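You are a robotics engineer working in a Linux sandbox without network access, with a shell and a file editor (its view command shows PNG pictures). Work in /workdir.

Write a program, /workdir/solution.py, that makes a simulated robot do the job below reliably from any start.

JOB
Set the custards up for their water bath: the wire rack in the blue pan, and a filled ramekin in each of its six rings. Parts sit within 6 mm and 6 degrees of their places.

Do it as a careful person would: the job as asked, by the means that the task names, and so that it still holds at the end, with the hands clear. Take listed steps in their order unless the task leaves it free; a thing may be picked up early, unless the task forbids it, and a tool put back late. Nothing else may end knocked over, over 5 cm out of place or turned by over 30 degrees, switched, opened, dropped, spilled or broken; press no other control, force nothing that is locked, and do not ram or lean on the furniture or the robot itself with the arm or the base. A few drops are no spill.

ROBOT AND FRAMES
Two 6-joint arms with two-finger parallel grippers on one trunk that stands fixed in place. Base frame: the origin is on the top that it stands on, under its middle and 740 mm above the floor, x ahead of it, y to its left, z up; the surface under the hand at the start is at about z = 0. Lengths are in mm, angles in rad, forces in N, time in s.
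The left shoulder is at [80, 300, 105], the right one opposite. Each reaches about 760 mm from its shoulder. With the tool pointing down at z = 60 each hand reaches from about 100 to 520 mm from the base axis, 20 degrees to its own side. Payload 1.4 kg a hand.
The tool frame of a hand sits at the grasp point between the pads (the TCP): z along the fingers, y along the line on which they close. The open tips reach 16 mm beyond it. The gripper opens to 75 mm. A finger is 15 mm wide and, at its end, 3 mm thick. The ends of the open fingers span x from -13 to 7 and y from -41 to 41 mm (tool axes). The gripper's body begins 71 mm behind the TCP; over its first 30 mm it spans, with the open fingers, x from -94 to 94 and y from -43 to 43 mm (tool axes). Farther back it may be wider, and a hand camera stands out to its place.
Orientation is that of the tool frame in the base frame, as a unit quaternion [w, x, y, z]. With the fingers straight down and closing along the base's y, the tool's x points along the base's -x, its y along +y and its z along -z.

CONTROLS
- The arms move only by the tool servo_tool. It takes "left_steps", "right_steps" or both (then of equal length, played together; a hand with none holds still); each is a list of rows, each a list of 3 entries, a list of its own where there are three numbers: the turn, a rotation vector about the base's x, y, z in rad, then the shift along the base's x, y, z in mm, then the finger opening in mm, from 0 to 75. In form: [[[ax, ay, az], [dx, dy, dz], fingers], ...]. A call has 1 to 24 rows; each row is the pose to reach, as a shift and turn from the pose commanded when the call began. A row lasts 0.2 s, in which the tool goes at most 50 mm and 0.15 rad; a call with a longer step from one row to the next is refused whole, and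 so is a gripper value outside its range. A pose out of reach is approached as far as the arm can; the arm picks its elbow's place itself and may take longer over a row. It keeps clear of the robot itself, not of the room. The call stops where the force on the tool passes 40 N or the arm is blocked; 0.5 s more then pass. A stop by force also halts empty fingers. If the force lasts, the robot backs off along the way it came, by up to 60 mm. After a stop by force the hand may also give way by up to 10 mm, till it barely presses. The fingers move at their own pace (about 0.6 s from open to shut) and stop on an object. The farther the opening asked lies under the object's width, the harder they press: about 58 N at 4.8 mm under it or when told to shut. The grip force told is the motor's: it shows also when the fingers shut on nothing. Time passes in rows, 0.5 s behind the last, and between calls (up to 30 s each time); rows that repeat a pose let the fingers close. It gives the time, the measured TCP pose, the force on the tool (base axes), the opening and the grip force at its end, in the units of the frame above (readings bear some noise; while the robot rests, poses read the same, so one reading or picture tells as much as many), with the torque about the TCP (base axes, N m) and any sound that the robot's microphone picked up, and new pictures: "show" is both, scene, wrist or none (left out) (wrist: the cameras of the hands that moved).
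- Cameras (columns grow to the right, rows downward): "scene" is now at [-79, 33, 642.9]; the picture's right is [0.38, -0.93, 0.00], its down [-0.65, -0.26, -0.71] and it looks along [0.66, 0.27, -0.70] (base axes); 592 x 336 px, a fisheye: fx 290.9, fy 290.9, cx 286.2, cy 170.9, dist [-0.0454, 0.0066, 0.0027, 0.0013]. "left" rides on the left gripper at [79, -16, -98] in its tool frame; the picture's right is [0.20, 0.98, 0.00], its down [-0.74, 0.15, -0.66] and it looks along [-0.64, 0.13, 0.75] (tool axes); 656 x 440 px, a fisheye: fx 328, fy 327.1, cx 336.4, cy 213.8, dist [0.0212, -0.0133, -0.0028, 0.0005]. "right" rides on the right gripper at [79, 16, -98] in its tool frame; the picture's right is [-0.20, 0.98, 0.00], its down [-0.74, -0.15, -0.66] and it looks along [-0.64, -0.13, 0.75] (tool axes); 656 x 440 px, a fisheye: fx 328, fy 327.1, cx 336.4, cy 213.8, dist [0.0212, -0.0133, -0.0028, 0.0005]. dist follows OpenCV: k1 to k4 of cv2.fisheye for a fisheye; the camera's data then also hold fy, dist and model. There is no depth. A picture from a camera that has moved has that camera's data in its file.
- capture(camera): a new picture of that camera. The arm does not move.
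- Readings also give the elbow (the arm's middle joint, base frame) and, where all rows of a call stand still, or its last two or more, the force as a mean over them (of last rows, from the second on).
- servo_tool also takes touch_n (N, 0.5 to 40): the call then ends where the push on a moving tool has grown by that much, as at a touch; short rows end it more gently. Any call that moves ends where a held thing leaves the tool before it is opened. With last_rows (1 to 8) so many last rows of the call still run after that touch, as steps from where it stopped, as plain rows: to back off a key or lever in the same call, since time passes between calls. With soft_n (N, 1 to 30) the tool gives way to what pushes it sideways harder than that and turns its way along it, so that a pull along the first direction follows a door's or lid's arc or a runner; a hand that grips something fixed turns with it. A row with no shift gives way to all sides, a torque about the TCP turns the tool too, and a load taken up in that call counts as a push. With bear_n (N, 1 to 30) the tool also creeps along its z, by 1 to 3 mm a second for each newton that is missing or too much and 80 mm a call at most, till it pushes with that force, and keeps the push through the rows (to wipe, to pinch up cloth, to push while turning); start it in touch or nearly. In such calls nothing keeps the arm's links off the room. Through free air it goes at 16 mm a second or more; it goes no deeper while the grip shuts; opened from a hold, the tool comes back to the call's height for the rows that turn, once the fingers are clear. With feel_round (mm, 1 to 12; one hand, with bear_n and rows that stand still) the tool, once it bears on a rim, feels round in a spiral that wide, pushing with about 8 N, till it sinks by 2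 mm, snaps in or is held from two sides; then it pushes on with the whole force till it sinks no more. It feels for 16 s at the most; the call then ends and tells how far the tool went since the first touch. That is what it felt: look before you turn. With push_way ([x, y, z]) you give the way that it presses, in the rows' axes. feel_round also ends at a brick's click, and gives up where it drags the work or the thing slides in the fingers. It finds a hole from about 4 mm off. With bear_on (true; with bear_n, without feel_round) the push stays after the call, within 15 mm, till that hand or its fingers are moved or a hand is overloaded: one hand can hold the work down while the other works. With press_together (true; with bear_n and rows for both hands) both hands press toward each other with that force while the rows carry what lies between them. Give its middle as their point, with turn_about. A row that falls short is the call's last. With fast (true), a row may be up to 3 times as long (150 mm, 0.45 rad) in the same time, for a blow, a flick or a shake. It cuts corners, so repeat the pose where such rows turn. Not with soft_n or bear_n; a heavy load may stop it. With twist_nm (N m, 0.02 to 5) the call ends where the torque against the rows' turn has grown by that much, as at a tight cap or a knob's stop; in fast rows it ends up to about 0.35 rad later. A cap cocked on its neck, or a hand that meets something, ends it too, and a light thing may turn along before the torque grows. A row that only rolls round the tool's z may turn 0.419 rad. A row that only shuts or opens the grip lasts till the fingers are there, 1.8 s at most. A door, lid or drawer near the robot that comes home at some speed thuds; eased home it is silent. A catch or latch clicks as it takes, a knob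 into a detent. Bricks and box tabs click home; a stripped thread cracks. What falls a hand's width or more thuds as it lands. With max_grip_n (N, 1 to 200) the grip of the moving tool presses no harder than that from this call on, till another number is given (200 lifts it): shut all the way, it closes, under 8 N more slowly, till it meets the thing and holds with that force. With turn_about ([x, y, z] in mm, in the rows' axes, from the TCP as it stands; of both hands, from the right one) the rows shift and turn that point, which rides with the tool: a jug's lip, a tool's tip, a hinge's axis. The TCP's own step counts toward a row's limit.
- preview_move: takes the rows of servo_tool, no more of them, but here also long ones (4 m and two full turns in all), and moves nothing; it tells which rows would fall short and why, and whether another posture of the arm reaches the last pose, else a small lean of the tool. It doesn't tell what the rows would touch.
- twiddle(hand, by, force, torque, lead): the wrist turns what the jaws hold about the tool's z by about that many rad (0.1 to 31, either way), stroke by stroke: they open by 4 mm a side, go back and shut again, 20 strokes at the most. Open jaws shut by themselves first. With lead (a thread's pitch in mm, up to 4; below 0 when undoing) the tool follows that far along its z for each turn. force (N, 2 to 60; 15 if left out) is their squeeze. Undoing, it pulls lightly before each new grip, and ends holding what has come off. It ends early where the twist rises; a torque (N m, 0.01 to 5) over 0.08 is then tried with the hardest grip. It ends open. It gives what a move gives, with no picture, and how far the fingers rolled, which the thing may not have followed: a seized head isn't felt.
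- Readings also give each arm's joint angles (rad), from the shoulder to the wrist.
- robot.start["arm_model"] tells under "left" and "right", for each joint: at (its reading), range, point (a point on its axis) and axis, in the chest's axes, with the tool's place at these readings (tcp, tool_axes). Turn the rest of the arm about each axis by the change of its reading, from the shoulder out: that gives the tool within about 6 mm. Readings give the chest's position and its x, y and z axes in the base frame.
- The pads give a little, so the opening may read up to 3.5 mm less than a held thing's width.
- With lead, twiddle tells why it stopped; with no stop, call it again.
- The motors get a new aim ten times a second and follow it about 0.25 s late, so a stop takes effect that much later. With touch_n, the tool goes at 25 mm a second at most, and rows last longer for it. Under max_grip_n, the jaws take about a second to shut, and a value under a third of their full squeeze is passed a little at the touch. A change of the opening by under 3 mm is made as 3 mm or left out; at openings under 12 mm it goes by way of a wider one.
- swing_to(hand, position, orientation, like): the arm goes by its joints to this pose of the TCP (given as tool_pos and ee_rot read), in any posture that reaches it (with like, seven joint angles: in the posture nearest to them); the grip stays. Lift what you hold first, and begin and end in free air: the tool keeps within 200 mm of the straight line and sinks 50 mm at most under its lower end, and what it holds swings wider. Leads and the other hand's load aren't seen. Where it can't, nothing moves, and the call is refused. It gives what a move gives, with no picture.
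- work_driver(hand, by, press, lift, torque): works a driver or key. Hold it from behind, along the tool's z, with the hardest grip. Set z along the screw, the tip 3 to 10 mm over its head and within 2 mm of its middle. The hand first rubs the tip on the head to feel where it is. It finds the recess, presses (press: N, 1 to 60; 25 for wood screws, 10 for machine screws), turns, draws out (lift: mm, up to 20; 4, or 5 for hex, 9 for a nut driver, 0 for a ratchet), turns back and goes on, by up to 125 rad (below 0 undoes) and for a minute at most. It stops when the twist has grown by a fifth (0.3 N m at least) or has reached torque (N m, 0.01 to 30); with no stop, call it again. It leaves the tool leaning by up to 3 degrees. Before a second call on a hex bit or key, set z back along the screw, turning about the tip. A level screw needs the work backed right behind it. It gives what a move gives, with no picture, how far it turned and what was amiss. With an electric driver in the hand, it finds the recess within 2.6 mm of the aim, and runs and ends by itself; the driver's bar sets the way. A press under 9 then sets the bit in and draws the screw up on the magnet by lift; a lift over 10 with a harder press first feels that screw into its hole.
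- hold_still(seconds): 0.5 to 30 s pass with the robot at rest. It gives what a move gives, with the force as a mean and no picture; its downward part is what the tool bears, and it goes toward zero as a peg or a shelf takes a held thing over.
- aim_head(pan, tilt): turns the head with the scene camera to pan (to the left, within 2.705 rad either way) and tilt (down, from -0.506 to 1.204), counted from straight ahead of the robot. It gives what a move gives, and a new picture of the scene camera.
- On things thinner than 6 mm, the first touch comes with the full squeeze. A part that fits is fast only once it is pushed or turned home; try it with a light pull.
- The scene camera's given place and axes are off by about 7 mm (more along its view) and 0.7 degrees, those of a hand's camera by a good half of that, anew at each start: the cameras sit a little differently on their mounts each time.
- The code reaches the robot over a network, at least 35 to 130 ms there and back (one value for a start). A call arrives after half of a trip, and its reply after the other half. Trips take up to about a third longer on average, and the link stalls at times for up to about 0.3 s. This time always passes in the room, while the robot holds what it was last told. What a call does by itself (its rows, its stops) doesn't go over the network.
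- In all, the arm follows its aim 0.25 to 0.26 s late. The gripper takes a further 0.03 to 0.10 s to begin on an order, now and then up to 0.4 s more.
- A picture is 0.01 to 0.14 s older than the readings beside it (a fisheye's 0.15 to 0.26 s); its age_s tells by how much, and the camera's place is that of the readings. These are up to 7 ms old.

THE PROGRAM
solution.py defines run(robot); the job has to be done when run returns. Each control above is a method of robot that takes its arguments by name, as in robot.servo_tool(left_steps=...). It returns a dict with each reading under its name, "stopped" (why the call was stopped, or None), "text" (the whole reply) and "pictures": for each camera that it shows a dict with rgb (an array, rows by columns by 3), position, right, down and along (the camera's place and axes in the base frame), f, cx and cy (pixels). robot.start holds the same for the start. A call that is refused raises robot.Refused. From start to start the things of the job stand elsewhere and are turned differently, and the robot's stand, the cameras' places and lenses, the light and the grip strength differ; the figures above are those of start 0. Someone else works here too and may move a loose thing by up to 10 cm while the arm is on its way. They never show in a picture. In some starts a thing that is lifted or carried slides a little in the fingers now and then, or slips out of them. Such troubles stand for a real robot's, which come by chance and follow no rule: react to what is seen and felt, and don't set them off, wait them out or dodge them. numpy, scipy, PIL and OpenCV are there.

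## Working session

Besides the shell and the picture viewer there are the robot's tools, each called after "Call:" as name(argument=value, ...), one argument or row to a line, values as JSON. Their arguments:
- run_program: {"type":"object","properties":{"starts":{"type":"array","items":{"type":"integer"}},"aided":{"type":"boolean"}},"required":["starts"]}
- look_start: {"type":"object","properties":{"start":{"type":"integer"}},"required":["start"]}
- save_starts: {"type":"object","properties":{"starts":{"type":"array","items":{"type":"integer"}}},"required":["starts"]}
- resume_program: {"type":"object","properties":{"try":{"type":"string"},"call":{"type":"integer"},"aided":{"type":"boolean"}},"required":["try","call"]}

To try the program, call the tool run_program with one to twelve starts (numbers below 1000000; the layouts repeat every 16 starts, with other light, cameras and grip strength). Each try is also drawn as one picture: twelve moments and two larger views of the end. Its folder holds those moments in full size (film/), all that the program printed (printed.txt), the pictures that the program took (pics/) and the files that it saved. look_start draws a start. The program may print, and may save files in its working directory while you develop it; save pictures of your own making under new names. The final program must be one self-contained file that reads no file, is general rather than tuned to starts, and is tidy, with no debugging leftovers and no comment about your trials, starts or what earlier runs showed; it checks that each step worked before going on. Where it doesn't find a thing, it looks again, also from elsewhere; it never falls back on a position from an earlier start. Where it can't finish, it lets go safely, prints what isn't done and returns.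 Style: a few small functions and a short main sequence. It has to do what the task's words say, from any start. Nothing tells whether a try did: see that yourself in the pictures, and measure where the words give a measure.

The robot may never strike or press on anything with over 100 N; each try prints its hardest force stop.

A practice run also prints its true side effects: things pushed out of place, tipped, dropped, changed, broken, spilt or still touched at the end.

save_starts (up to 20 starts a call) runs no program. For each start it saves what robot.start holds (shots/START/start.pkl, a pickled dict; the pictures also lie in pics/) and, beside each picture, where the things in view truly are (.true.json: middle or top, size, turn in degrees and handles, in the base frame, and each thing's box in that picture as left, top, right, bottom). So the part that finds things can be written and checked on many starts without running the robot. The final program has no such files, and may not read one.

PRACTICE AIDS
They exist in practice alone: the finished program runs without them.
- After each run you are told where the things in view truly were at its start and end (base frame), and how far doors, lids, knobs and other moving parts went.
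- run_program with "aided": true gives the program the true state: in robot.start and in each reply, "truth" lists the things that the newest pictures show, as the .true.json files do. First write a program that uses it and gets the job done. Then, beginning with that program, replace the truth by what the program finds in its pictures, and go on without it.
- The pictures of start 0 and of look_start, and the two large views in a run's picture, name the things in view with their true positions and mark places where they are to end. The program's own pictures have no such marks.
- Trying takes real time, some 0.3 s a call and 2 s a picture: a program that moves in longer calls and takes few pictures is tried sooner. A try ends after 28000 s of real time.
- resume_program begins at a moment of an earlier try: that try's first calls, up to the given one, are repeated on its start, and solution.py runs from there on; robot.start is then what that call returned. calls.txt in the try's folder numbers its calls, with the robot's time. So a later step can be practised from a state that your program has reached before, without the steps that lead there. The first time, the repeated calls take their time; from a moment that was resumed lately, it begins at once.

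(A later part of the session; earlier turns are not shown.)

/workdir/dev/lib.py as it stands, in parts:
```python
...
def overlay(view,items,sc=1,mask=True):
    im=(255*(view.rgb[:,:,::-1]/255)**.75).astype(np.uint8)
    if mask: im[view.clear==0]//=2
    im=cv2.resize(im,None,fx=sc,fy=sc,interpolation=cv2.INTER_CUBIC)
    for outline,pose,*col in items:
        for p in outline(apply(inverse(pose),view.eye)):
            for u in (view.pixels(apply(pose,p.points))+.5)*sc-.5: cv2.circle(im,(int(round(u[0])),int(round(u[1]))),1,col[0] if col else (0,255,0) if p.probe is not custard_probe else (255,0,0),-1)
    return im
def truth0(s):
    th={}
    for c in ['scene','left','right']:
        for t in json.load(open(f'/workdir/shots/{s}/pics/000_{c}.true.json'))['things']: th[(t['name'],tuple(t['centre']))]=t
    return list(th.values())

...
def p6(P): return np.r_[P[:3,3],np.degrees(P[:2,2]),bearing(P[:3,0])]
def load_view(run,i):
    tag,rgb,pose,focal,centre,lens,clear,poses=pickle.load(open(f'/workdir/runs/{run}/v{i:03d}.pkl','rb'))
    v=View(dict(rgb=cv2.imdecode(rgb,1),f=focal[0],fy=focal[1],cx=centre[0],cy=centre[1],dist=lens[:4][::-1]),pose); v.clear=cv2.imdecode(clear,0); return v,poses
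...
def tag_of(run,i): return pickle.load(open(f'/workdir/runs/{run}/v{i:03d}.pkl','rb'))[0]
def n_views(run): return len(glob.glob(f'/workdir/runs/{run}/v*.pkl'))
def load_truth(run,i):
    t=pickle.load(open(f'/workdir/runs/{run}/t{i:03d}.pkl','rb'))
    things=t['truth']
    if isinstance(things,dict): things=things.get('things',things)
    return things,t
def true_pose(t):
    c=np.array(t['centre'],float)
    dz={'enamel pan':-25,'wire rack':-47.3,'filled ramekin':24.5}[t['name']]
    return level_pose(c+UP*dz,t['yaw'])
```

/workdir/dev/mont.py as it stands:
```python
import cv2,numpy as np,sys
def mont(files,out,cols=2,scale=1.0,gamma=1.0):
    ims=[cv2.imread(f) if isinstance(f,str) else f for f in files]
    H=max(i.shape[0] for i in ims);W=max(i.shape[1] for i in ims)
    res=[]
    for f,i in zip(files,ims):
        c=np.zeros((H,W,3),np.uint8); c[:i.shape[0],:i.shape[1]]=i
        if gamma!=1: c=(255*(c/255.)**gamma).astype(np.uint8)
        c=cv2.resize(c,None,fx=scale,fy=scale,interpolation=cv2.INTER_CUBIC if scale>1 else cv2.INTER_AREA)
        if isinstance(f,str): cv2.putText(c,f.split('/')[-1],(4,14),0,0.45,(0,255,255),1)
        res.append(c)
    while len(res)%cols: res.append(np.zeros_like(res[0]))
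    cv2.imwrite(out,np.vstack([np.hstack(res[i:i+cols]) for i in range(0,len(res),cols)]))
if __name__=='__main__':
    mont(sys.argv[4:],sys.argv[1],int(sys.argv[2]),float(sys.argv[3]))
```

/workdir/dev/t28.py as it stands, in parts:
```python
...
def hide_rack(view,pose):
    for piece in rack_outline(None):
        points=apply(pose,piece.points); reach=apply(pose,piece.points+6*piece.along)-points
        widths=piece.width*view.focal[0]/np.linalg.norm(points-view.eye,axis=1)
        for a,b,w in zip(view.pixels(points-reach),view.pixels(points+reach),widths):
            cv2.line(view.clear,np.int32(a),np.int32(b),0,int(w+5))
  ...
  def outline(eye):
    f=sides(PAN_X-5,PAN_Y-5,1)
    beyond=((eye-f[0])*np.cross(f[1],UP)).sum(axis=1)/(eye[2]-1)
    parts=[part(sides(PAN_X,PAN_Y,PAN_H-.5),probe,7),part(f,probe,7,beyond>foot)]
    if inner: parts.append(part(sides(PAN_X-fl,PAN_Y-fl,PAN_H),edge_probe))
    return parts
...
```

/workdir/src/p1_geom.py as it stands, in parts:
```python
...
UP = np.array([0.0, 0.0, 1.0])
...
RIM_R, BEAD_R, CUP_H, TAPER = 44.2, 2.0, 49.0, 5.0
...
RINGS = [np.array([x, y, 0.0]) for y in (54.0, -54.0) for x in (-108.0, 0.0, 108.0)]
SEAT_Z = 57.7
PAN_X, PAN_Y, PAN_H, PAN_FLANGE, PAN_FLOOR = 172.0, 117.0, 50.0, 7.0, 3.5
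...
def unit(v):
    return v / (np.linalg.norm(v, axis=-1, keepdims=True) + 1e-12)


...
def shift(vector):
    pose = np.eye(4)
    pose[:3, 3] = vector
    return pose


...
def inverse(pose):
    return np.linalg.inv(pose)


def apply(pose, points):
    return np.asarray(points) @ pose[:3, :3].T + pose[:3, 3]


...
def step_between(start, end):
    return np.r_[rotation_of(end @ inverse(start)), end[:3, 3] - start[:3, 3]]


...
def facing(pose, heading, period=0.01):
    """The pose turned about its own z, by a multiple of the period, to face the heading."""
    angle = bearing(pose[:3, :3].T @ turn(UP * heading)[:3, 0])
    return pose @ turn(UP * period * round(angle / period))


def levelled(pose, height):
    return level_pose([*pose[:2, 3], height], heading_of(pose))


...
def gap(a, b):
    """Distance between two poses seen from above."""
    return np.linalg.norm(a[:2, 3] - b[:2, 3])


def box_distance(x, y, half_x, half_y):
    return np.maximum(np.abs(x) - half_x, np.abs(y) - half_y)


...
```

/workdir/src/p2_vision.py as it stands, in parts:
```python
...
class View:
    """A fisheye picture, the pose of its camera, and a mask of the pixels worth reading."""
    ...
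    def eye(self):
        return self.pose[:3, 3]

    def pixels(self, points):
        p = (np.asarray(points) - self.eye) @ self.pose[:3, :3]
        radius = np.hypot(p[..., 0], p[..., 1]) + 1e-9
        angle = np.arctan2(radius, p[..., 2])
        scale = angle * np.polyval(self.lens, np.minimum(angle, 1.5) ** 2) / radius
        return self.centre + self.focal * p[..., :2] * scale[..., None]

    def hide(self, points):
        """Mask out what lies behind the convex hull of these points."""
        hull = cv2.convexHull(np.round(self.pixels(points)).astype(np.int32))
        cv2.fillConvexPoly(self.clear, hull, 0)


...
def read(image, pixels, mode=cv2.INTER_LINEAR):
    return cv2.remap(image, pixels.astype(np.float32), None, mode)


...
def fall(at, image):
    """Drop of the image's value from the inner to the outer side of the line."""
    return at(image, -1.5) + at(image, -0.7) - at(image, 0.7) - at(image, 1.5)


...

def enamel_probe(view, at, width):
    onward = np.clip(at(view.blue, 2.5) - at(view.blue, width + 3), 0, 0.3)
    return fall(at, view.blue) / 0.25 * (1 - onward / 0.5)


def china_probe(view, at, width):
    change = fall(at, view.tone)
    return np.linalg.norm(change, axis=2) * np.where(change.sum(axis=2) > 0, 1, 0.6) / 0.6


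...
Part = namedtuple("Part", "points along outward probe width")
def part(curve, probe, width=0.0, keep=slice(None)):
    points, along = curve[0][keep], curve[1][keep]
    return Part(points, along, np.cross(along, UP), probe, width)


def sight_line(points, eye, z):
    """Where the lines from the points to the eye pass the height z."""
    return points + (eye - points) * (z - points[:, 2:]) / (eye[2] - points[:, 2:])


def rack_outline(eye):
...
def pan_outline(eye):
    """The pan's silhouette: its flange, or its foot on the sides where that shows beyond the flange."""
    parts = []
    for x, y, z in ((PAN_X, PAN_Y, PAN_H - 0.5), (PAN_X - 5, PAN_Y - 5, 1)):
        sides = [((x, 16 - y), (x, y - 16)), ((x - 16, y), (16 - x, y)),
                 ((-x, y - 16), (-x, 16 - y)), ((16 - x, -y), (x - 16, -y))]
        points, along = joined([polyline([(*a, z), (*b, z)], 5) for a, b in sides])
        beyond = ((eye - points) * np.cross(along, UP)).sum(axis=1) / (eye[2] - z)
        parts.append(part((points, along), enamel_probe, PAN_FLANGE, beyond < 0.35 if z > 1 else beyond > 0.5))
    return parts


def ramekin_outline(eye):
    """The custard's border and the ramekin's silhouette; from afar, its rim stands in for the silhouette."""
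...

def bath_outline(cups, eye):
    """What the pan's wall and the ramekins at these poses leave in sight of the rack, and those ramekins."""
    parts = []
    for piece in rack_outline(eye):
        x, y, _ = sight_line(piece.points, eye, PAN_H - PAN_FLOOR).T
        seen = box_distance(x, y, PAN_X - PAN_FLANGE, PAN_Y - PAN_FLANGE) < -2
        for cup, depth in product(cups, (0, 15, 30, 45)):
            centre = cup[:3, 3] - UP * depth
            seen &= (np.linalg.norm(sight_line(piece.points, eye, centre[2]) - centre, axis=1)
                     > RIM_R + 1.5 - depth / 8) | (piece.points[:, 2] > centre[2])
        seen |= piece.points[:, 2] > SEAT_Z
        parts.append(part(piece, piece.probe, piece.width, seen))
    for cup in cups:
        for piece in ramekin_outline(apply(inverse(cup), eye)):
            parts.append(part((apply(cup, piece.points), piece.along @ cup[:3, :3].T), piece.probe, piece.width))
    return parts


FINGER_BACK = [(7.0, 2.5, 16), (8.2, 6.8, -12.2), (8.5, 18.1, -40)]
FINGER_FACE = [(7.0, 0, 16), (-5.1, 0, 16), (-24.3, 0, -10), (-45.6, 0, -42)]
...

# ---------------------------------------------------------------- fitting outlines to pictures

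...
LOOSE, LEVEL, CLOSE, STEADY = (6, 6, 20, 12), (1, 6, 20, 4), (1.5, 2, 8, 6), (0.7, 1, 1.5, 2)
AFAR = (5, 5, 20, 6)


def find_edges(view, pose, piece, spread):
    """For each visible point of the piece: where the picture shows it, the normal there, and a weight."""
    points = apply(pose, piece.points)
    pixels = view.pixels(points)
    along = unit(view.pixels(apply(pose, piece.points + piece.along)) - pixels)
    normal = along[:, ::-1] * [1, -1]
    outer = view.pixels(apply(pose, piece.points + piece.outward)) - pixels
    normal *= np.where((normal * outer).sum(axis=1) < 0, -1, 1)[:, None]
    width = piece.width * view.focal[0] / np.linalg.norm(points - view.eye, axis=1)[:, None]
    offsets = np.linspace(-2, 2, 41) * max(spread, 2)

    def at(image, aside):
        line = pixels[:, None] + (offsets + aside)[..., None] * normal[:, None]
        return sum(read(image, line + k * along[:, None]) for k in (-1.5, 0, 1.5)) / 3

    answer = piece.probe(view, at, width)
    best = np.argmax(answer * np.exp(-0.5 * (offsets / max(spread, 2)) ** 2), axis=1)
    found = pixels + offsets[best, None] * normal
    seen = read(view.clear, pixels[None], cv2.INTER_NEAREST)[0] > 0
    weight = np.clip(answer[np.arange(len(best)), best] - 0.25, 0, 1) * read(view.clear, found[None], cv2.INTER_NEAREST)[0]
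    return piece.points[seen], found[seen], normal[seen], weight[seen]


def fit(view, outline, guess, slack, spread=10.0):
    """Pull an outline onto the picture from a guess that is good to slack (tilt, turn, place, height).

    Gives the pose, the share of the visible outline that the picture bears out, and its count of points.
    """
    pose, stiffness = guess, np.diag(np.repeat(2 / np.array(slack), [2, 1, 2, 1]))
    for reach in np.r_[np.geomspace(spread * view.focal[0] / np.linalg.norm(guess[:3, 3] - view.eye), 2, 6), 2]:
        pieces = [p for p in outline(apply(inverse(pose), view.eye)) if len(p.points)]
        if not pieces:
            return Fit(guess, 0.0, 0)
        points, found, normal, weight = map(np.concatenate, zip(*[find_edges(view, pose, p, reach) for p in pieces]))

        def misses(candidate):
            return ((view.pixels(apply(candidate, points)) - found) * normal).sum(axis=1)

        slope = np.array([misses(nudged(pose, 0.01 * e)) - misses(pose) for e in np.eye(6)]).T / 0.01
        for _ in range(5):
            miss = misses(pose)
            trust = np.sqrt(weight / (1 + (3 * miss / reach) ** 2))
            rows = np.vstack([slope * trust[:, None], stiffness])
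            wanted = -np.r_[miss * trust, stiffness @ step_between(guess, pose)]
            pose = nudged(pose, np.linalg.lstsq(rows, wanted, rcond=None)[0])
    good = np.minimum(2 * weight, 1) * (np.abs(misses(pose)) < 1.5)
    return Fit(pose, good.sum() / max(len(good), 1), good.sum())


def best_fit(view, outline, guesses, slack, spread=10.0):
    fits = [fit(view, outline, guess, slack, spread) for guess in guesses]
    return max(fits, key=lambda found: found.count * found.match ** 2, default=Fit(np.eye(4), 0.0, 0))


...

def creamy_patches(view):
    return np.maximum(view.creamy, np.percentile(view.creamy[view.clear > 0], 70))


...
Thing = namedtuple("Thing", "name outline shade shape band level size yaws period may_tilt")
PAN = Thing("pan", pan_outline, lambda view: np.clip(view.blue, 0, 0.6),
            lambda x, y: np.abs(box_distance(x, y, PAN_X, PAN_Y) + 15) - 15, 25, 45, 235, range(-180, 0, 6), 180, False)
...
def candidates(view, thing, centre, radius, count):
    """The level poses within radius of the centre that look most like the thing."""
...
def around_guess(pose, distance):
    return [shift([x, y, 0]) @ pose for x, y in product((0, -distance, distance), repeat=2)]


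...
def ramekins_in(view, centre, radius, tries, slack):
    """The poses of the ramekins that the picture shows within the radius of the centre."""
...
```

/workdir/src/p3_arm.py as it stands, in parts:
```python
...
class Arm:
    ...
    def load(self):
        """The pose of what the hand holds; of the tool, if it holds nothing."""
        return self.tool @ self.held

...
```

View /workdir/pics/a.png

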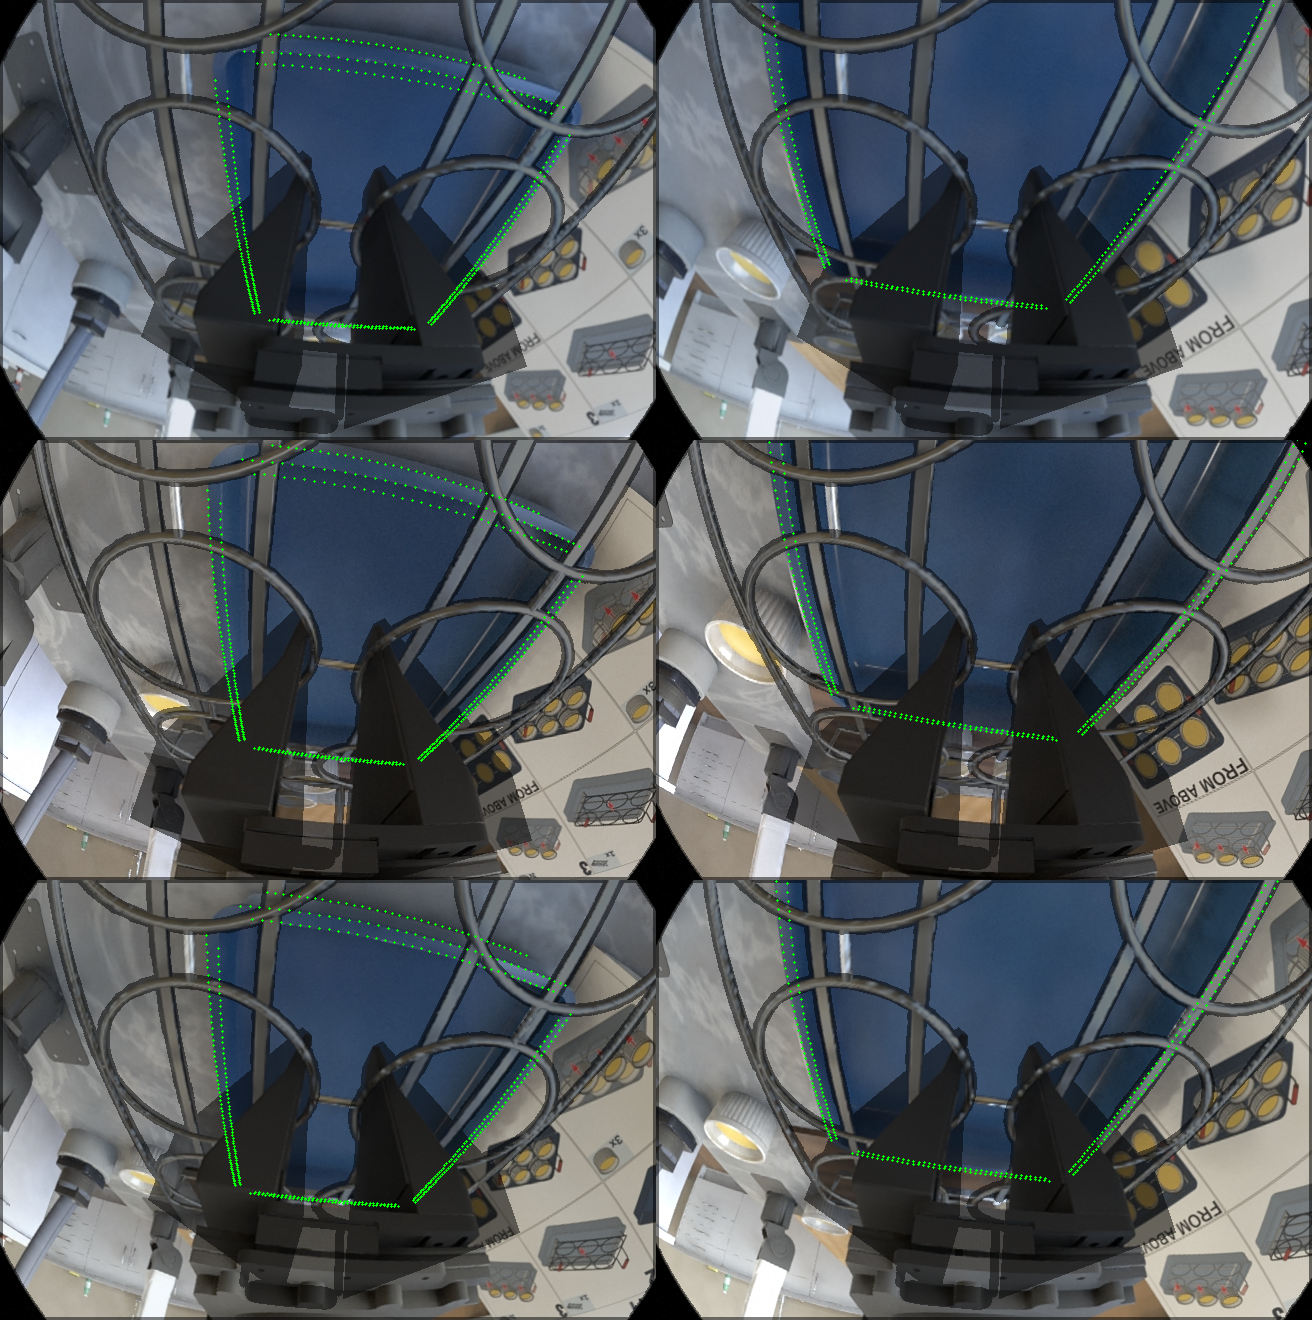

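```bash
cd /workdir && for r in 016_start4 016_start1 015_start4; do echo == $r; awk '/^head pan/{c++} c>=1' runs/$r/log.txt | grep -E "^(pan|rack|RACK|learn|    \. )" | cut -c1-150 | awk '/^pan/{p=1} p' | head -32 | grep -vE "^    \. " ; grep -B6 "RACK MISS" runs/$r/log.txt | grep "    \. " | head -3 | cut -c1-120; python3 - <<E
exec(open('/workdir/dev/lib.py').read())
try:
    th,t=load_truth('$r',15); print([(x['name'],x['centre'],x['yaw']) for x in th if x['name'] in('enamel pan','wire rack')])
except Exception as e: pass
E
done; grep -E "^(learn|find rack|head pan)" runs/016_start6/log.txt | head -5;  python3 - <<E
exec(open('/workdir/dev/lib.py').read())
for i in (3,9):
    th,t=load_truth('016_start6',i); print([(x['name'],x['centre'],x['yaw']) for x in th if x['name'] in('enamel pan','wire rack')])
E
```

```text
== 016_start4
pan 0.88 98 [390.4 227.6   2.4   0.4   0.3 -89.9] d [ -0.3   0.4   1.  -14.2   1.8   2.4]
rack 0.8 169 [390.4 227.8  83.1   0.1  -0.1 -89.8] d [-0.1  0.1 -0.1 -0.1 -0.1  0. ]
pan 0.81 71 [389.5 226.8   1.9   0.5   0.6 -89.6] d [-0.3  0.1  0.4 -0.8 -0.8 -0.4]
rack 0.81 171 [390.5 225.7  62.8  -0.1   0.1 -90. ] d [ 0.   0.   0.   0.  -0.  -0.1]
rack 0.91 400 [390.1 226.    4.4   0.2   0.6 -89.4] d [-0.7  0.1  0.1  0.7 -1.2  0.8]
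RACK MISS 0.93 [-0.   0.   0.3  2.7  1.9  3.2] 0.63 4.44
rack 0.92 369 [390.2 226.8   3.7   0.4   0.5 -89.5] d [ 0.1  0.2 -0.1  0.1  0.8 -0.7]
learn left [-0.   0.3  0.3  1.4  0.1 -0.5  7.1 -0.7  2.2] [390.6 226.9   3.6   0.2   0.3 -89.8]
rack 0.91 382 [390.  224.5   3.3  -0.    0.3 -89.9] d [ 0.  -0.3 -0.1 -0.6 -2.4 -0.3]
learn left [-0.   0.2  0.3  1.5  0.2 -0.6  7.5 -1.   1.8] [390.  224.8   3.3   0.    0.2 -89.9]
rack 0.9 315 [390.4 227.4   2.8  -0.1   0.  -89.8] d [ 0.2 -0.1  0.1  0.4  2.5 -0.5]
    . l t 63.9 n 4 at [392.5 232.9  23.9] miss [-0.1 -0.8  0.   3.2 -0.5 -0.3] F [2.6, -0.5, 0.5] w 46.0  
    . l t 65.7 n 6 at [392.5 232.3  51.1] miss [-0.  -0.1 -0.1  0.  -0.7 -2.8] F [0.4, 0.4, -1.2] w 46.0  
    . l t 67.7 n 7 at [393.4 232.7 151.9] miss [-0.1 -0.4  0.1  0.9  0.5  1.9] F [-1.6, 1.3, -2.0] w 46.0  
[('enamel pan', [389.0, 224.0, 25.0], -90.0), ('wire rack', [390.0, 226.0, 51.0], -90.0)]
== 016_start1
pan 0.75 87 [375.4 228.2   0.3   0.3   0.6 -88.5] d [ -0.6   0.3   1.2 -14.4  13.5   0.3]
rack 0.87 188 [375.7 228.2  80.   -0.   -0.1 -88.1] d [ 0.  -0.1  0.1 -0.   0.   0.1]
pan 0.79 76 [371.7 228.1  -4.    1.2   0.1 -88.4] d [ 0.5  0.8  0.  -3.7 -0.1 -4.3]
rack 0.87 186 [372.4 229.1  53.3   0.1  -0.1 -88.2] d [ 0.   0.1 -0.   0.   0.  -0. ]
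rack 0.86 389 [372.5 228.2   3.    0.2   0.2 -88.3] d [-0.1  0.2  0.1  1.1  0.1  1.9]
RACK MISS 0.95 [-0.   0.  -0.3 -2.   5.6  3.1] 0.26 2.99
rack 0.91 420 [371.7 226.3   2.6   0.1   0.2 -88.6] d [ 0.1 -0.1  0.1  0.1  0.8  0.7]
RACK MISS 0.96 [-0.   0.  -0.4 -2.5  5.6  3.1] 0.25 2.57
rack 0.91 241 [371.3 227.5   2.    0.7   0.8 -88.5] d [-0.6  0.6  0.1 -0.5  1.2 -0.5]
    . l t 65.0 n 4 at [371.5 230.6  30.2] miss [-0.  -0.2 -0.1  0.4 -0.8  1.1] F [0.3, -0.7, -0.9] w 46.2  
    . l t 66.8 n 6 at [374.4 230.7  43.5] miss [  0.3  -0.    0.    2.9   0.1 -16.6] F [-0.4, 0.0, -1.6] w 46.2  
    . l t 68.8 n 7 at [376.  231.  153.6] miss [-0.1 -0.5  0.1  1.6  0.2  3.5] F [-4.3, 0.7, -3.6] w 46.2  
[('enamel pan', [376.0, 221.0, 25.0], -89.0), ('wire rack', [372.0, 226.0, 51.0], -90.0)]
== 015_start4
pan 0.87 96 [390.6 228.1   1.9   0.2   0.2 -89.5] d [ -0.2   0.2   1.5 -13.6   2.2   1.9]
rack 0.82 177 [389.6 227.3  81.7   0.3  -0.3 -90. ] d [-0.1  0.2 -0.2 -0.1 -0.   0.4]
pan 0.9 81 [389.  227.5   1.2   0.5   0.2 -89.4] d [-0.   0.3  0.1 -1.7 -0.6 -0.7]
rack 0.79 168 [389.8 226.3  60.2  -0.3  -0.  -89.5] d [-0.1 -0.1  0.1  0.1 -0.2 -0.2]
rack 0.91 398 [389.5 227.1   3.6   0.3   0.6 -89.2] d [-0.6  0.4  0.1  0.5 -1.7  0.6]
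RACK MISS 0.91 [-0.   0.   0.1  2.8  2.6  3.2] 0.64 3.56
rack 0.9 363 [389.9 227.3   3.6   0.5   0.4 -89.3] d [ 0.1  0.2 -0.1  0.4  0.2  0.1]
learn left [-0.   0.2  0.3  1.4  0.1 -0.1  7.1 -0.5  2. ] [390.3 227.3   3.6   0.3   0.3 -89.7]
rack 0.92 383 [390.3 224.6   3.1  -0.1   0.6 -89.4] d [-0.3 -0.4  0.3 -0.  -2.6 -0.4]
learn left [ 0.   0.2  0.3  1.5  0.2 -0.5  7.6 -1.1  1.9] [390.3 224.8   3.2  -0.    0.4 -89.8]
rack 0.87 306 [391.  228.3   2.9  -0.1  -0.  -89.9] d [ 0.5 -0.1 -0.1  0.8  3.5 -0.3]
    . l t 61.4 n 4 at [388.8 233.2  26.1] miss [-0.  -0.1 -0.1  0.2 -1.5  1.1] F [0.8, 0.3, -0.1] w 45.8  
    . l t 63.2 n 6 at [391.4 234.   42.8] miss [  0.1   0.1   0.    2.7   0.7 -13.3] F [-0.8, -0.6, -0.4] w 45.8  
    . l t 65.2 n 7 at [393.4 232.8 151.9] miss [-0.1 -0.5 -0.2  2.  -1.2  2. ] F [-0.4, 0.8, -0.8] w 45.8  
head pan 0.98 198 [398.1 225.5  -0.8   0.1   0.2 -90.3]
find rack 0.92 390 [351.2 576.8   0.6  -1.5   0.4  -0.2]
learn left [-0.   0.2  0.2  0.7  1.  -0.1  3.6 -3.1  0.5] [345.  577.8   0.1  -0.    0.    0.1]
learn left [-0.   0.1  0.1  0.5  1.3 -0.8  2.4 -4.4 -0.7] [344.6 578.8   0.7   0.    0.4  -0.7]
head pan 0.94 190 [397.1 225.8  -0.9   0.2   0.2 -90.1]
[('enamel pan', [391.0, 218.0, 25.0], -90.0), ('wire rack', [346.0, 577.0, 47.0], -5.0)]
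[('enamel pan', [391.0, 218.0, 25.0], -90.0), ('wire rack', [345.0, 350.0, 154.0], -95.0)]
```

```bash
cd /workdir && export OMP_NUM_THREADS=1 && cp -r src /tmp/src_bak1 && python3 - <<'E'
f='src/p2_vision.py'; s=open(f).read()
s=s.replace('''    """The pan's silhouette: its flange, or its foot on the sides where that shows beyond the flange."""''','''    """The sides of the pan that have a clear silhouette: the flange's, or the foot's where that shows beyond it."""''')
s=s.replace('''        parts.append(part((points, along), enamel_probe, PAN_FLANGE, beyond < 0.35 if z > 1 else beyond > 0.5))''','''        clear = (-1.6 < beyond) & (beyond < 0.12) if z > 1 else beyond > 0.45
        parts.append(part((points, along), enamel_probe, PAN_FLANGE, clear))''')
old=s[s.index('def bath_outline'):s.index('FINGER_BACK =')]
new='''def behind_ramekin(points, eye, cup, margin):
    hidden = np.zeros(len(points), bool)
    for depth in (0, 15, 30, 45):
        centre = cup[:3, 3] - UP * depth
        off_axis = np.linalg.norm(sight_line(points, eye, centre[2]) - centre, axis=1)
        hidden |= (off_axis < RIM_R + margin - depth / 8) & (points[:, 2] < centre[2])
    return hidden


def wires_in_sight(cups, eye):
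    """What the pan's wall and the ramekins at these poses leave in sight of the rack."""
    parts = []
    for piece in rack_outline(eye):
        x, y, _ = sight_line(piece.points, eye, PAN_H - PAN_FLOOR).T
        seen = (box_distance(x, y, PAN_X - PAN_FLANGE, PAN_Y - PAN_FLANGE) < -2) | (piece.points[:, 2] > PAN_H)
        for cup in cups:
            seen &= ~behind_ramekin(piece.points, eye, cup, 1.5)
        parts.append(part(piece, piece.probe, piece.width, seen))
    return parts


def bath_outline(cups, eye):
    parts = wires_in_sight(cups, eye)
    for cup in cups:
        for piece in ramekin_outline(apply(inverse(cup), eye)):
            parts.append(part((apply(cup, piece.points), piece.along @ cup[:3, :3].T), piece.probe, piece.width))
    return parts


def empty_ring_outline(ring, cups, eye):
    """The wires in sight that a ramekin in this ring would hide."""
    seat = shift(RINGS[ring] + UP * SEAT_Z)
    return [part(piece, piece.probe, piece.width, behind_ramekin(piece.points, eye, seat, -3))
            for piece in wires_in_sight(cups, eye)]


'''
s=s.replace(old,new)
s=s.replace('''# ---------------------------------------------------------------- fitting outlines''','''def hide_rack(view, pose):
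    for piece in rack_outline(view.eye):
        starts, ends = (apply(pose, piece.points + way * piece.along) for way in (-6, 6))
        widths = piece.width * view.focal[0] / np.linalg.norm(starts - view.eye, axis=1)
        for start, end, width in zip(view.pixels(starts), view.pixels(ends), widths):
            cv2.line(view.clear, np.int32(start), np.int32(end), 0, int(width) + 5)


# ---------------------------------------------------------------- fitting outlines''')
s=s.replace('''AFAR = (5, 5, 20, 6)''','''AFAR, FLAT, FIXED = (5, 5, 20, 6), (0.1, 3, 10, 0.3), (0.1, 0.1, 0.1, 0.1)''')
open(f,'w').write(s)
E
cat > dev/t29.py <<'E'
exec(open('/workdir/dev/lib.py').read())
note=lambda *a:None
np.set_printoptions(precision=1)
import re
for run in ('016_start4','016_start1'):
    L=open(f'runs/{run}/log.txt').read().split('\n')
    for k,l in enumerate(L):
        if l.startswith('RACK MISS'):
            i=int([x for x in L[:k] if x.startswith('  snap')][-1].split()[1])
            v,p=load_view(run,i); rack=p[0]
            pan=best_fit(v,pan_outline,around_guess(rack@shift(UP*-PAN_FLOOR),4),FLAT,5)
            free=best_fit(v,pan_outline,around_guess(levelled(rack,0),8),LEVEL,8)
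            th,t=load_truth(run,i)
            tp=[x for x in th if x['name']=='enamel pan'][0]; tr=[x for x in th if x['name']=='wire rack'][0]
            print(run,i,round(pan.match,2),int(pan.count),step_between(pan.pose,rack)[2:],'free',round(free.match,2),step_between(free.pose,rack)[2:],'true',np.subtract(tr['centre'],tp['centre'])[:2])
# empty ring test
for run in ('016_start4','015_start4','016_start1'):
    for i in range(n_views(run)-1):
        if tag_of(run,i)=='cups' and tag_of(run,i+1)=='rack' and i<260:
            v,cups=load_view(run,i); v2,p=load_view(run,i+1)
            if v.eye[2]>400 or not np.allclose(v.pose,v2.pose): continue
            rack=p[0]; cups=ramekins_in(v,rack[:2,3],220,8,LOOSE); local=[inverse(rack)@c for c in cups]
            row=[]
            for ring in range(6):
                seat=shift(RINGS[ring]+UP*SEAT_Z); others=[c for c in local if gap(c,seat)>50]
                f=fit(v,partial(empty_ring_outline,ring,others),rack,FIXED,1)
                row.append(f"{'F' if len(others)<len(local) else '-'}{f.match:.2f}/{f.count:2.0f}")
            print(run,i,*row)
E
python3 dev/t29.py
```

```text
016_start4 13 0.92 85 [0.4 0.5 2.  3.3] free 0.93 [-0.2  6.4  6.6 -1.4] true [1. 2.]
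016_start1 13 0.94 89 [-0.3 -3.9  5.5  3.2] free 0.94 [-0.5 -2.   6.1  2.2] true [-4.  5.]
016_start1 16 0.96 125 [-0.4 -2.5  5.6  3.1] free 0.86 [-0.1 -1.2  9.3  0.1] true [-4.  5.]
016_start1 25 0.94 88 [-0.3 -3.   0.6  3.2] free 0.96 [-0.5 -1.1  1.3  2.2] true [-3.  1.]
016_start4 16 -0.80/35 -0.86/38 -0.80/36 -0.97/33 -0.90/ 9 -1.00/ 9
016_start4 32 -0.85/29 -0.81/35 -0.82/37 -0.97/34 -1.00/10 -1.00/ 8
016_start4 48 -0.79/26 -0.84/37 -0.80/36 -0.85/29 -0.90/ 9 -1.00/ 7
016_start4 64 F0.18/ 6 -0.84/36 -0.71/32 -0.91/31 -0.90/ 9 -1.00/ 8
016_start4 66 F0.20/ 6 -0.88/38 -0.80/36 -0.97/34 -0.90/ 9 -1.00/ 9
015_start4 16 -0.81/34 -0.84/37 -0.80/36 -0.89/31 -0.90/ 9 -1.00/ 9
015_start4 32 -0.89/31 -0.84/36 -0.78/35 -0.97/33 -1.00/10 -1.00/ 7
015_start4 48 -0.82/28 -0.86/38 -0.82/37 -0.94/31 -1.00/10 -1.00/ 7
015_start4 64 -0.84/27 -0.84/36 -0.87/39 -0.91/31 -1.00/10 -1.00/ 8
015_start4 80 -0.84/27 -0.88/38 -0.80/36 -1.00/33 -0.90/ 9 -1.00/ 8
015_start4 96 F0.20/ 6 -0.84/36 -0.80/36 -0.82/28 -1.00/10 -1.00/ 8
015_start4 98 F0.17/ 8 -0.94/30 -0.84/37 -0.91/30 -0.97/30 -0.90/27
015_start4 114 F0.21/10 -0.87/31 -0.84/38 -0.84/26 -0.97/31 -0.83/25
015_start4 130 F0.19/ 9 F0.20/ 6 -0.76/34 -0.84/26 -1.00/32 -0.90/27
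015_start4 132 F0.19/ 8 F0.21/ 6 -0.82/37 -0.85/28 -0.91/29 -0.90/28
015_start4 136 F0.17/ 8 F0.16/ 5 -0.80/35 -0.88/29 -1.00/31 -0.87/26
015_start4 141 F0.22/10 F0.20/ 7 -0.84/37 -0.94/29 -1.00/31 -0.85/28
015_start4 144 F0.20/ 9 F0.24/ 7 -0.80/36 -0.91/30 -1.00/32 -0.87/26
015_start4 147 F0.22/10 F0.22/ 7 -0.80/36 -0.82/27 -0.97/31 -0.83/25
015_start4 170 F0.19/ 9 F0.36/12 -0.82/37 -0.91/29 -0.92/30 -0.77/23
015_start4 173 F0.17/ 7 F0.21/ 9 -0.85/28 -0.93/14 -1.00/12 -0.91/30
015_start4 189 F0.20/ 9 F0.23/10 F0.23/ 7 -1.00/13 -0.91/10 -0.84/26
015_start4 191 F0.19/ 9 F0.23/10 F0.27/ 8 -0.93/13 -0.92/12 -0.91/32
015_start4 206 F0.21/ 9 F0.22/10 F0.32/10 -1.00/11 -0.91/10 -0.84/26
015_start4 208 F0.18/ 8 F0.21/10 F0.27/ 8 -0.86/12 -0.92/11 -0.84/27
015_start4 224 F0.22/10 F0.17/ 8 F0.24/ 9 -1.00/10 -1.00/10 -0.93/26
015_start4 228 F0.18/ 8 F0.19/ 8 F0.31/10 -0.86/12 -1.00/12 -0.81/26
015_start4 232 F0.16/ 7 F0.19/ 8 F0.30/10 -0.86/12 -1.00/11 -0.84/27
015_start4 248 F0.17/ 8 F0.18/ 8 F0.31/ 9 -1.00/13 -1.00/12 -0.91/29
015_start4 251 F0.18/ 8 F0.19/ 9 F0.34/12 -0.92/12 -0.91/10 -0.88/28
015_start4 254 -0.21/ 2 F0.28/12 F0.28/11 -0.82/23 -0.98/39 -0.89/41
016_start1 28 -0.81/35 -0.82/36 -0.98/44 -0.92/33 -1.00/12 -1.00/ 9
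016_start1 44 -0.89/32 -0.89/39 -0.87/39 -0.91/32 -1.00/12 -1.00/ 9
016_start1 60 -0.86/32 -0.89/40 -0.87/39 -0.97/34 -1.00/11 -1.00/ 7
```

```bash
cd /workdir && export OMP_NUM_THREADS=1 && cat > dev/t30.py <<'E'
exec(open('/workdir/dev/lib.py').read())
ims=[]
for run,i in (('016_start4',13),('016_start1',16)):
    v,p=load_view(run,i); rack=p[0]
    pan=best_fit(v,pan_outline,around_guess(rack@shift(UP*-PAN_FLOOR),4),FLAT,5)
    free=best_fit(v,pan_outline,around_guess(levelled(rack,0),8),LEVEL,8)
    print(p6(pan.pose),p6(free.pose),apply(inverse(pan.pose),v.eye))
    ims.append(overlay(v,[(pan_outline,pan.pose),(pan_outline,free.pose,(0,0,255))],2,False)[:520])
    s=cv2.applyColorMap(np.uint8(np.clip((v.blue+0.2)/1.4,0,1)*255),cv2.COLORMAP_JET)
    ims.append(cv2.resize(s,None,fx=2,fy=2)[:520])
mont(ims[:3],'pics/a.png',1,1)
E
python3 dev/t30.py
```

```text
[389.61 224.04   1.15   0.16   0.61 -89.78] [383.72 219.38   5.88   0.43   0.2  -89.24] [  16.18 -155.87  246.33]
[374.22 220.76  -0.48   0.07   0.22 -88.22] [372.96 217.     2.5    0.38  -0.12 -88.52] [  19.39 -137.92  233.3 ]
```

View /workdir/pics/a.png

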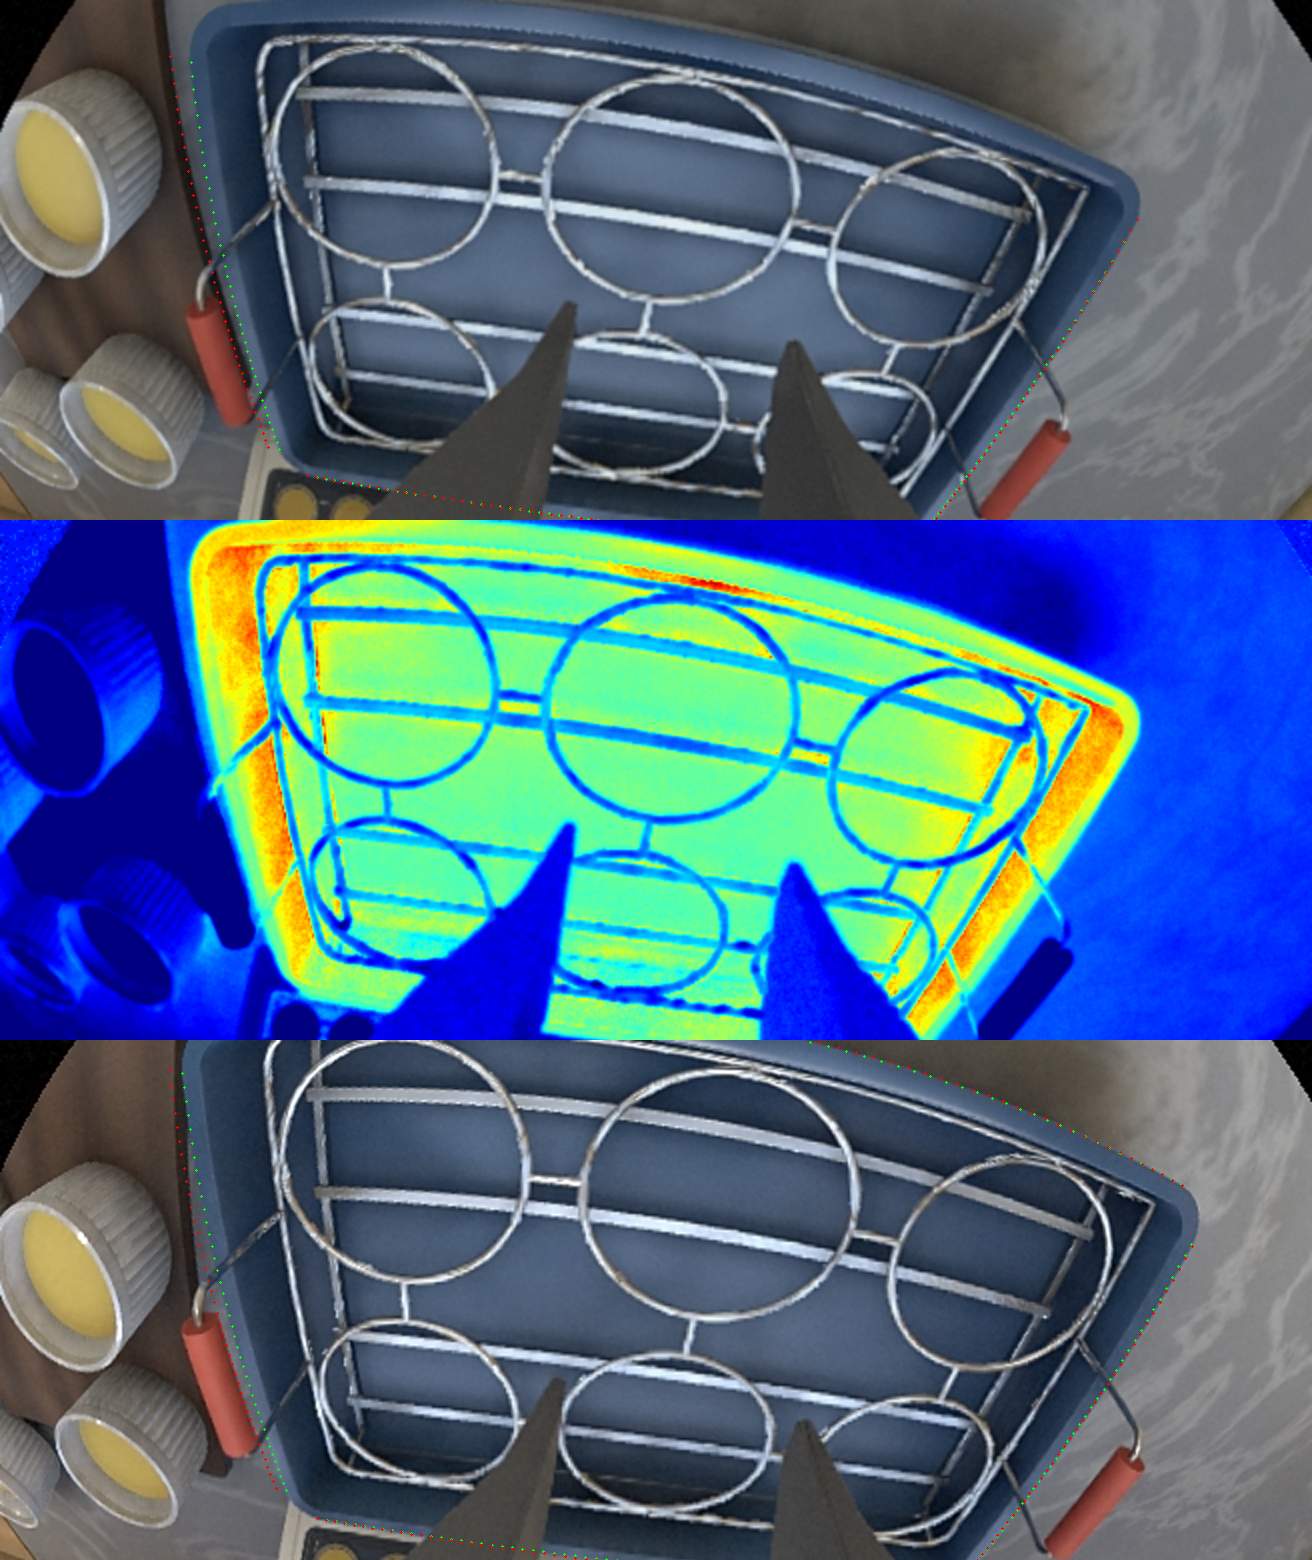

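```bash
cd /workdir && export OMP_NUM_THREADS=1 && python3 - <<'E'
f='src/p2_vision.py'; s=open(f).read()
old=s[s.index('def enamel_probe'):s.index('def china_probe')]
s=s.replace(old,'''def enamel_probe(view, at, width):
    blue = np.maximum(view.blue, np.percentile(at(view.blue, -3 * width), 60) - 0.55)
    onward = np.clip(at(blue, 2.5) - at(blue, width + 3), 0, 0.3)
    return fall(at, blue) / 0.25 * (1 - onward / 0.5)


''')
old=s[s.index('def find_edges'):s.index('def fit(')]
s=s.replace(old,'''def in_sight(view, pose, outline):
    """The parts of the outline, each cut down to the points that the picture can show."""
    parts = []
    for piece in outline(apply(inverse(pose), view.eye)):
        if len(piece.points):
            seen = read(view.clear, view.pixels(apply(pose, piece.points))[None], cv2.INTER_NEAREST)[0] > 0
            parts.append(Part(*(values[seen] for values in piece[:3]), piece.probe, piece.width))
    return [piece for piece in parts if len(piece.points)]


def find_edges(view, pose, piece, spread):
    """For each point of the piece: where the picture shows it, the normal there, and a weight."""
    points = apply(pose, piece.points)
    pixels = view.pixels(points)
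    along = unit(view.pixels(apply(pose, piece.points + piece.along)) - pixels)
    normal = along[:, ::-1] * [1, -1]
    outer = view.pixels(apply(pose, piece.points + piece.outward)) - pixels
    normal *= np.where((normal * outer).sum(axis=1) < 0, -1, 1)[:, None]
    width = piece.width * view.focal[0] / np.linalg.norm(points - view.eye, axis=1)[:, None]
    offsets = np.linspace(-2, 2, 41) * max(spread, 2)

    def at(image, aside):
        line = pixels[:, None] + (offsets + aside)[..., None] * normal[:, None]
        return sum(read(image, line + k * along[:, None]) for k in (-1.5, 0, 1.5)) / 3

    answer = piece.probe(view, at, width)
    best = np.argmax(answer * np.exp(-0.5 * (offsets / max(spread, 2)) ** 2), axis=1)
    found = pixels + offsets[best, None] * normal
    weight = np.clip(answer[np.arange(len(best)), best] - 0.25, 0, 1) * read(view.clear, found[None], cv2.INTER_NEAREST)[0]
    return piece.points, found, normal, weight


''')
s=s.replace('pieces = [p for p in outline(apply(inverse(pose), view.eye)) if len(p.points)]','pieces = in_sight(view, pose, outline)')
s=s.replace('''def creamy_patches(view):
    return np.maximum(view.creamy, np.percentile(view.creamy[view.clear > 0], 70))
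''','''def blue_patches(view):
    return np.maximum(view.blue, np.percentile(view.blue[view.clear > 0], 50))


def creamy_patches(view):
    return np.maximum(view.creamy, np.percentile(view.creamy[view.clear > 0], 70))
''')
s=s.replace('lambda view: np.clip(view.blue, 0, 0.6),','blue_patches,')
open(f,'w').write(s)
E
cat > dev/t31.py <<'E'
exec(open('/workdir/dev/lib.py').read())
note=lambda *a:None
np.set_printoptions(precision=1)
for run in ('016_start4','016_start1','015_start4','013_start0','013_start3'):
    L=open(f'runs/{run}/log.txt').read().split('\n')
    for k,l in enumerate(L):
        if l.startswith('RACK MISS'):
            i=int([x for x in L[:k] if x.startswith('  snap')][-1].split()[1])
            v,p=load_view(run,i); rack=p[0]
            pan=best_fit(v,pan_outline,around_guess(rack@shift(UP*-PAN_FLOOR),4),FLAT,5)
            free=best_fit(v,pan_outline,around_guess(levelled(rack,0),8),LEVEL,8)
            cand=best_fit(v,pan_outline,candidates(v,PAN,rack[:3,3]*[1,1,0]+[40,40,0],130,5),LEVEL)
            print(run,i,round(pan.match,2),int(pan.count),step_between(pan.pose,rack)[2:],'free',round(free.match,2),step_between(free.pose,rack)[2:],'cand',round(cand.match,2),step_between(cand.pose,rack)[3:])
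for s in range(16):
    st=pickle.load(open(f'shots/{s}/start.pkl','rb')); v=View(st['pictures']['scene'])
    f=best_fit(v,pan_outline,candidates(v,PAN,np.array([350.0, 150, 0]), 350, 5), (0.3, 5, 20, 1))
    t=[true_pose(t) for t in truth0(s) if t['name']=='enamel pan'][0]
    print(s,round(f.match,2),int(f.count),step_between(t,facing(f.pose,-90,180))[2:])
E
python3 dev/t31.py
```

```text
016_start4 13 0.99 92 [0.3 2.2 2.2 3.3] free 0.98 [0.3 3.1 2.6 2.9] cand 0.98 [3.1 2.7 3. ]
016_start1 13 0.98 95 [-0.1 -2.7  5.8  3.2] free 0.99 [-0.3 -1.   5.8  2.5] cand 0.99 [-1.1  5.8  2.5]
016_start1 16 0.99 129 [-0.2 -2.6  5.8  3.1] free 0.99 [-0.2 -2.4  6.   2.5] cand 0.99 [-2.4  6.   2.5]
016_start1 25 0.99 96 [-0.2 -1.5  1.   3.2] free 1.0 [-0.3 -0.2  1.2  2.6] cand 0.99 [-0.2  1.2  2.7]
015_start4 13 0.99 90 [0.2 1.8 3.  3.3] free 0.99 [0.3 3.6 3.6 2.6] cand 0.99 [3.5 3.7 2.6]
0 0.95 191 [ 0.5  3.2 -2.2  0. ]
1 0.98 197 [-0.2 13.9 -1.3 -0.5]
2 0.95 192 [ -0.2  12.  -12.   -0.8]
3 0.93 187 [ 0.3  4.5 -1.2 -0.7]
4 0.71 143 [-3.7 -0.5  4.7 -0.7]
5 0.63 127 [  1.1   2.4 -13.3  -0.5]
6 0.9 180 [ 0.   4.5 -3.3 -0.2]
7 0.98 197 [ 0.4  3.8  3.3 -0.9]
8 0.92 186 [-0.2 14.8  7.9 -0.2]
9 0.95 191 [ 0.6 -0.9 -9.  -0.4]
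10 0.59 119 [  2.8 -13.7 -62.4  -0.4]
11 0.8 162 [-0.5 -0.6 12.8 -0.9]
12 0.8 161 [-0.5  8.9 -3.4 -0.5]
13 0.93 187 [ 0.1 -3.9  6.1 -0.3]
14 0.92 185 [ 0.4 -4.3  0.7 -0.6]
15 0.82 132 [ -0.    5.9 -13.6  -0.4]
```

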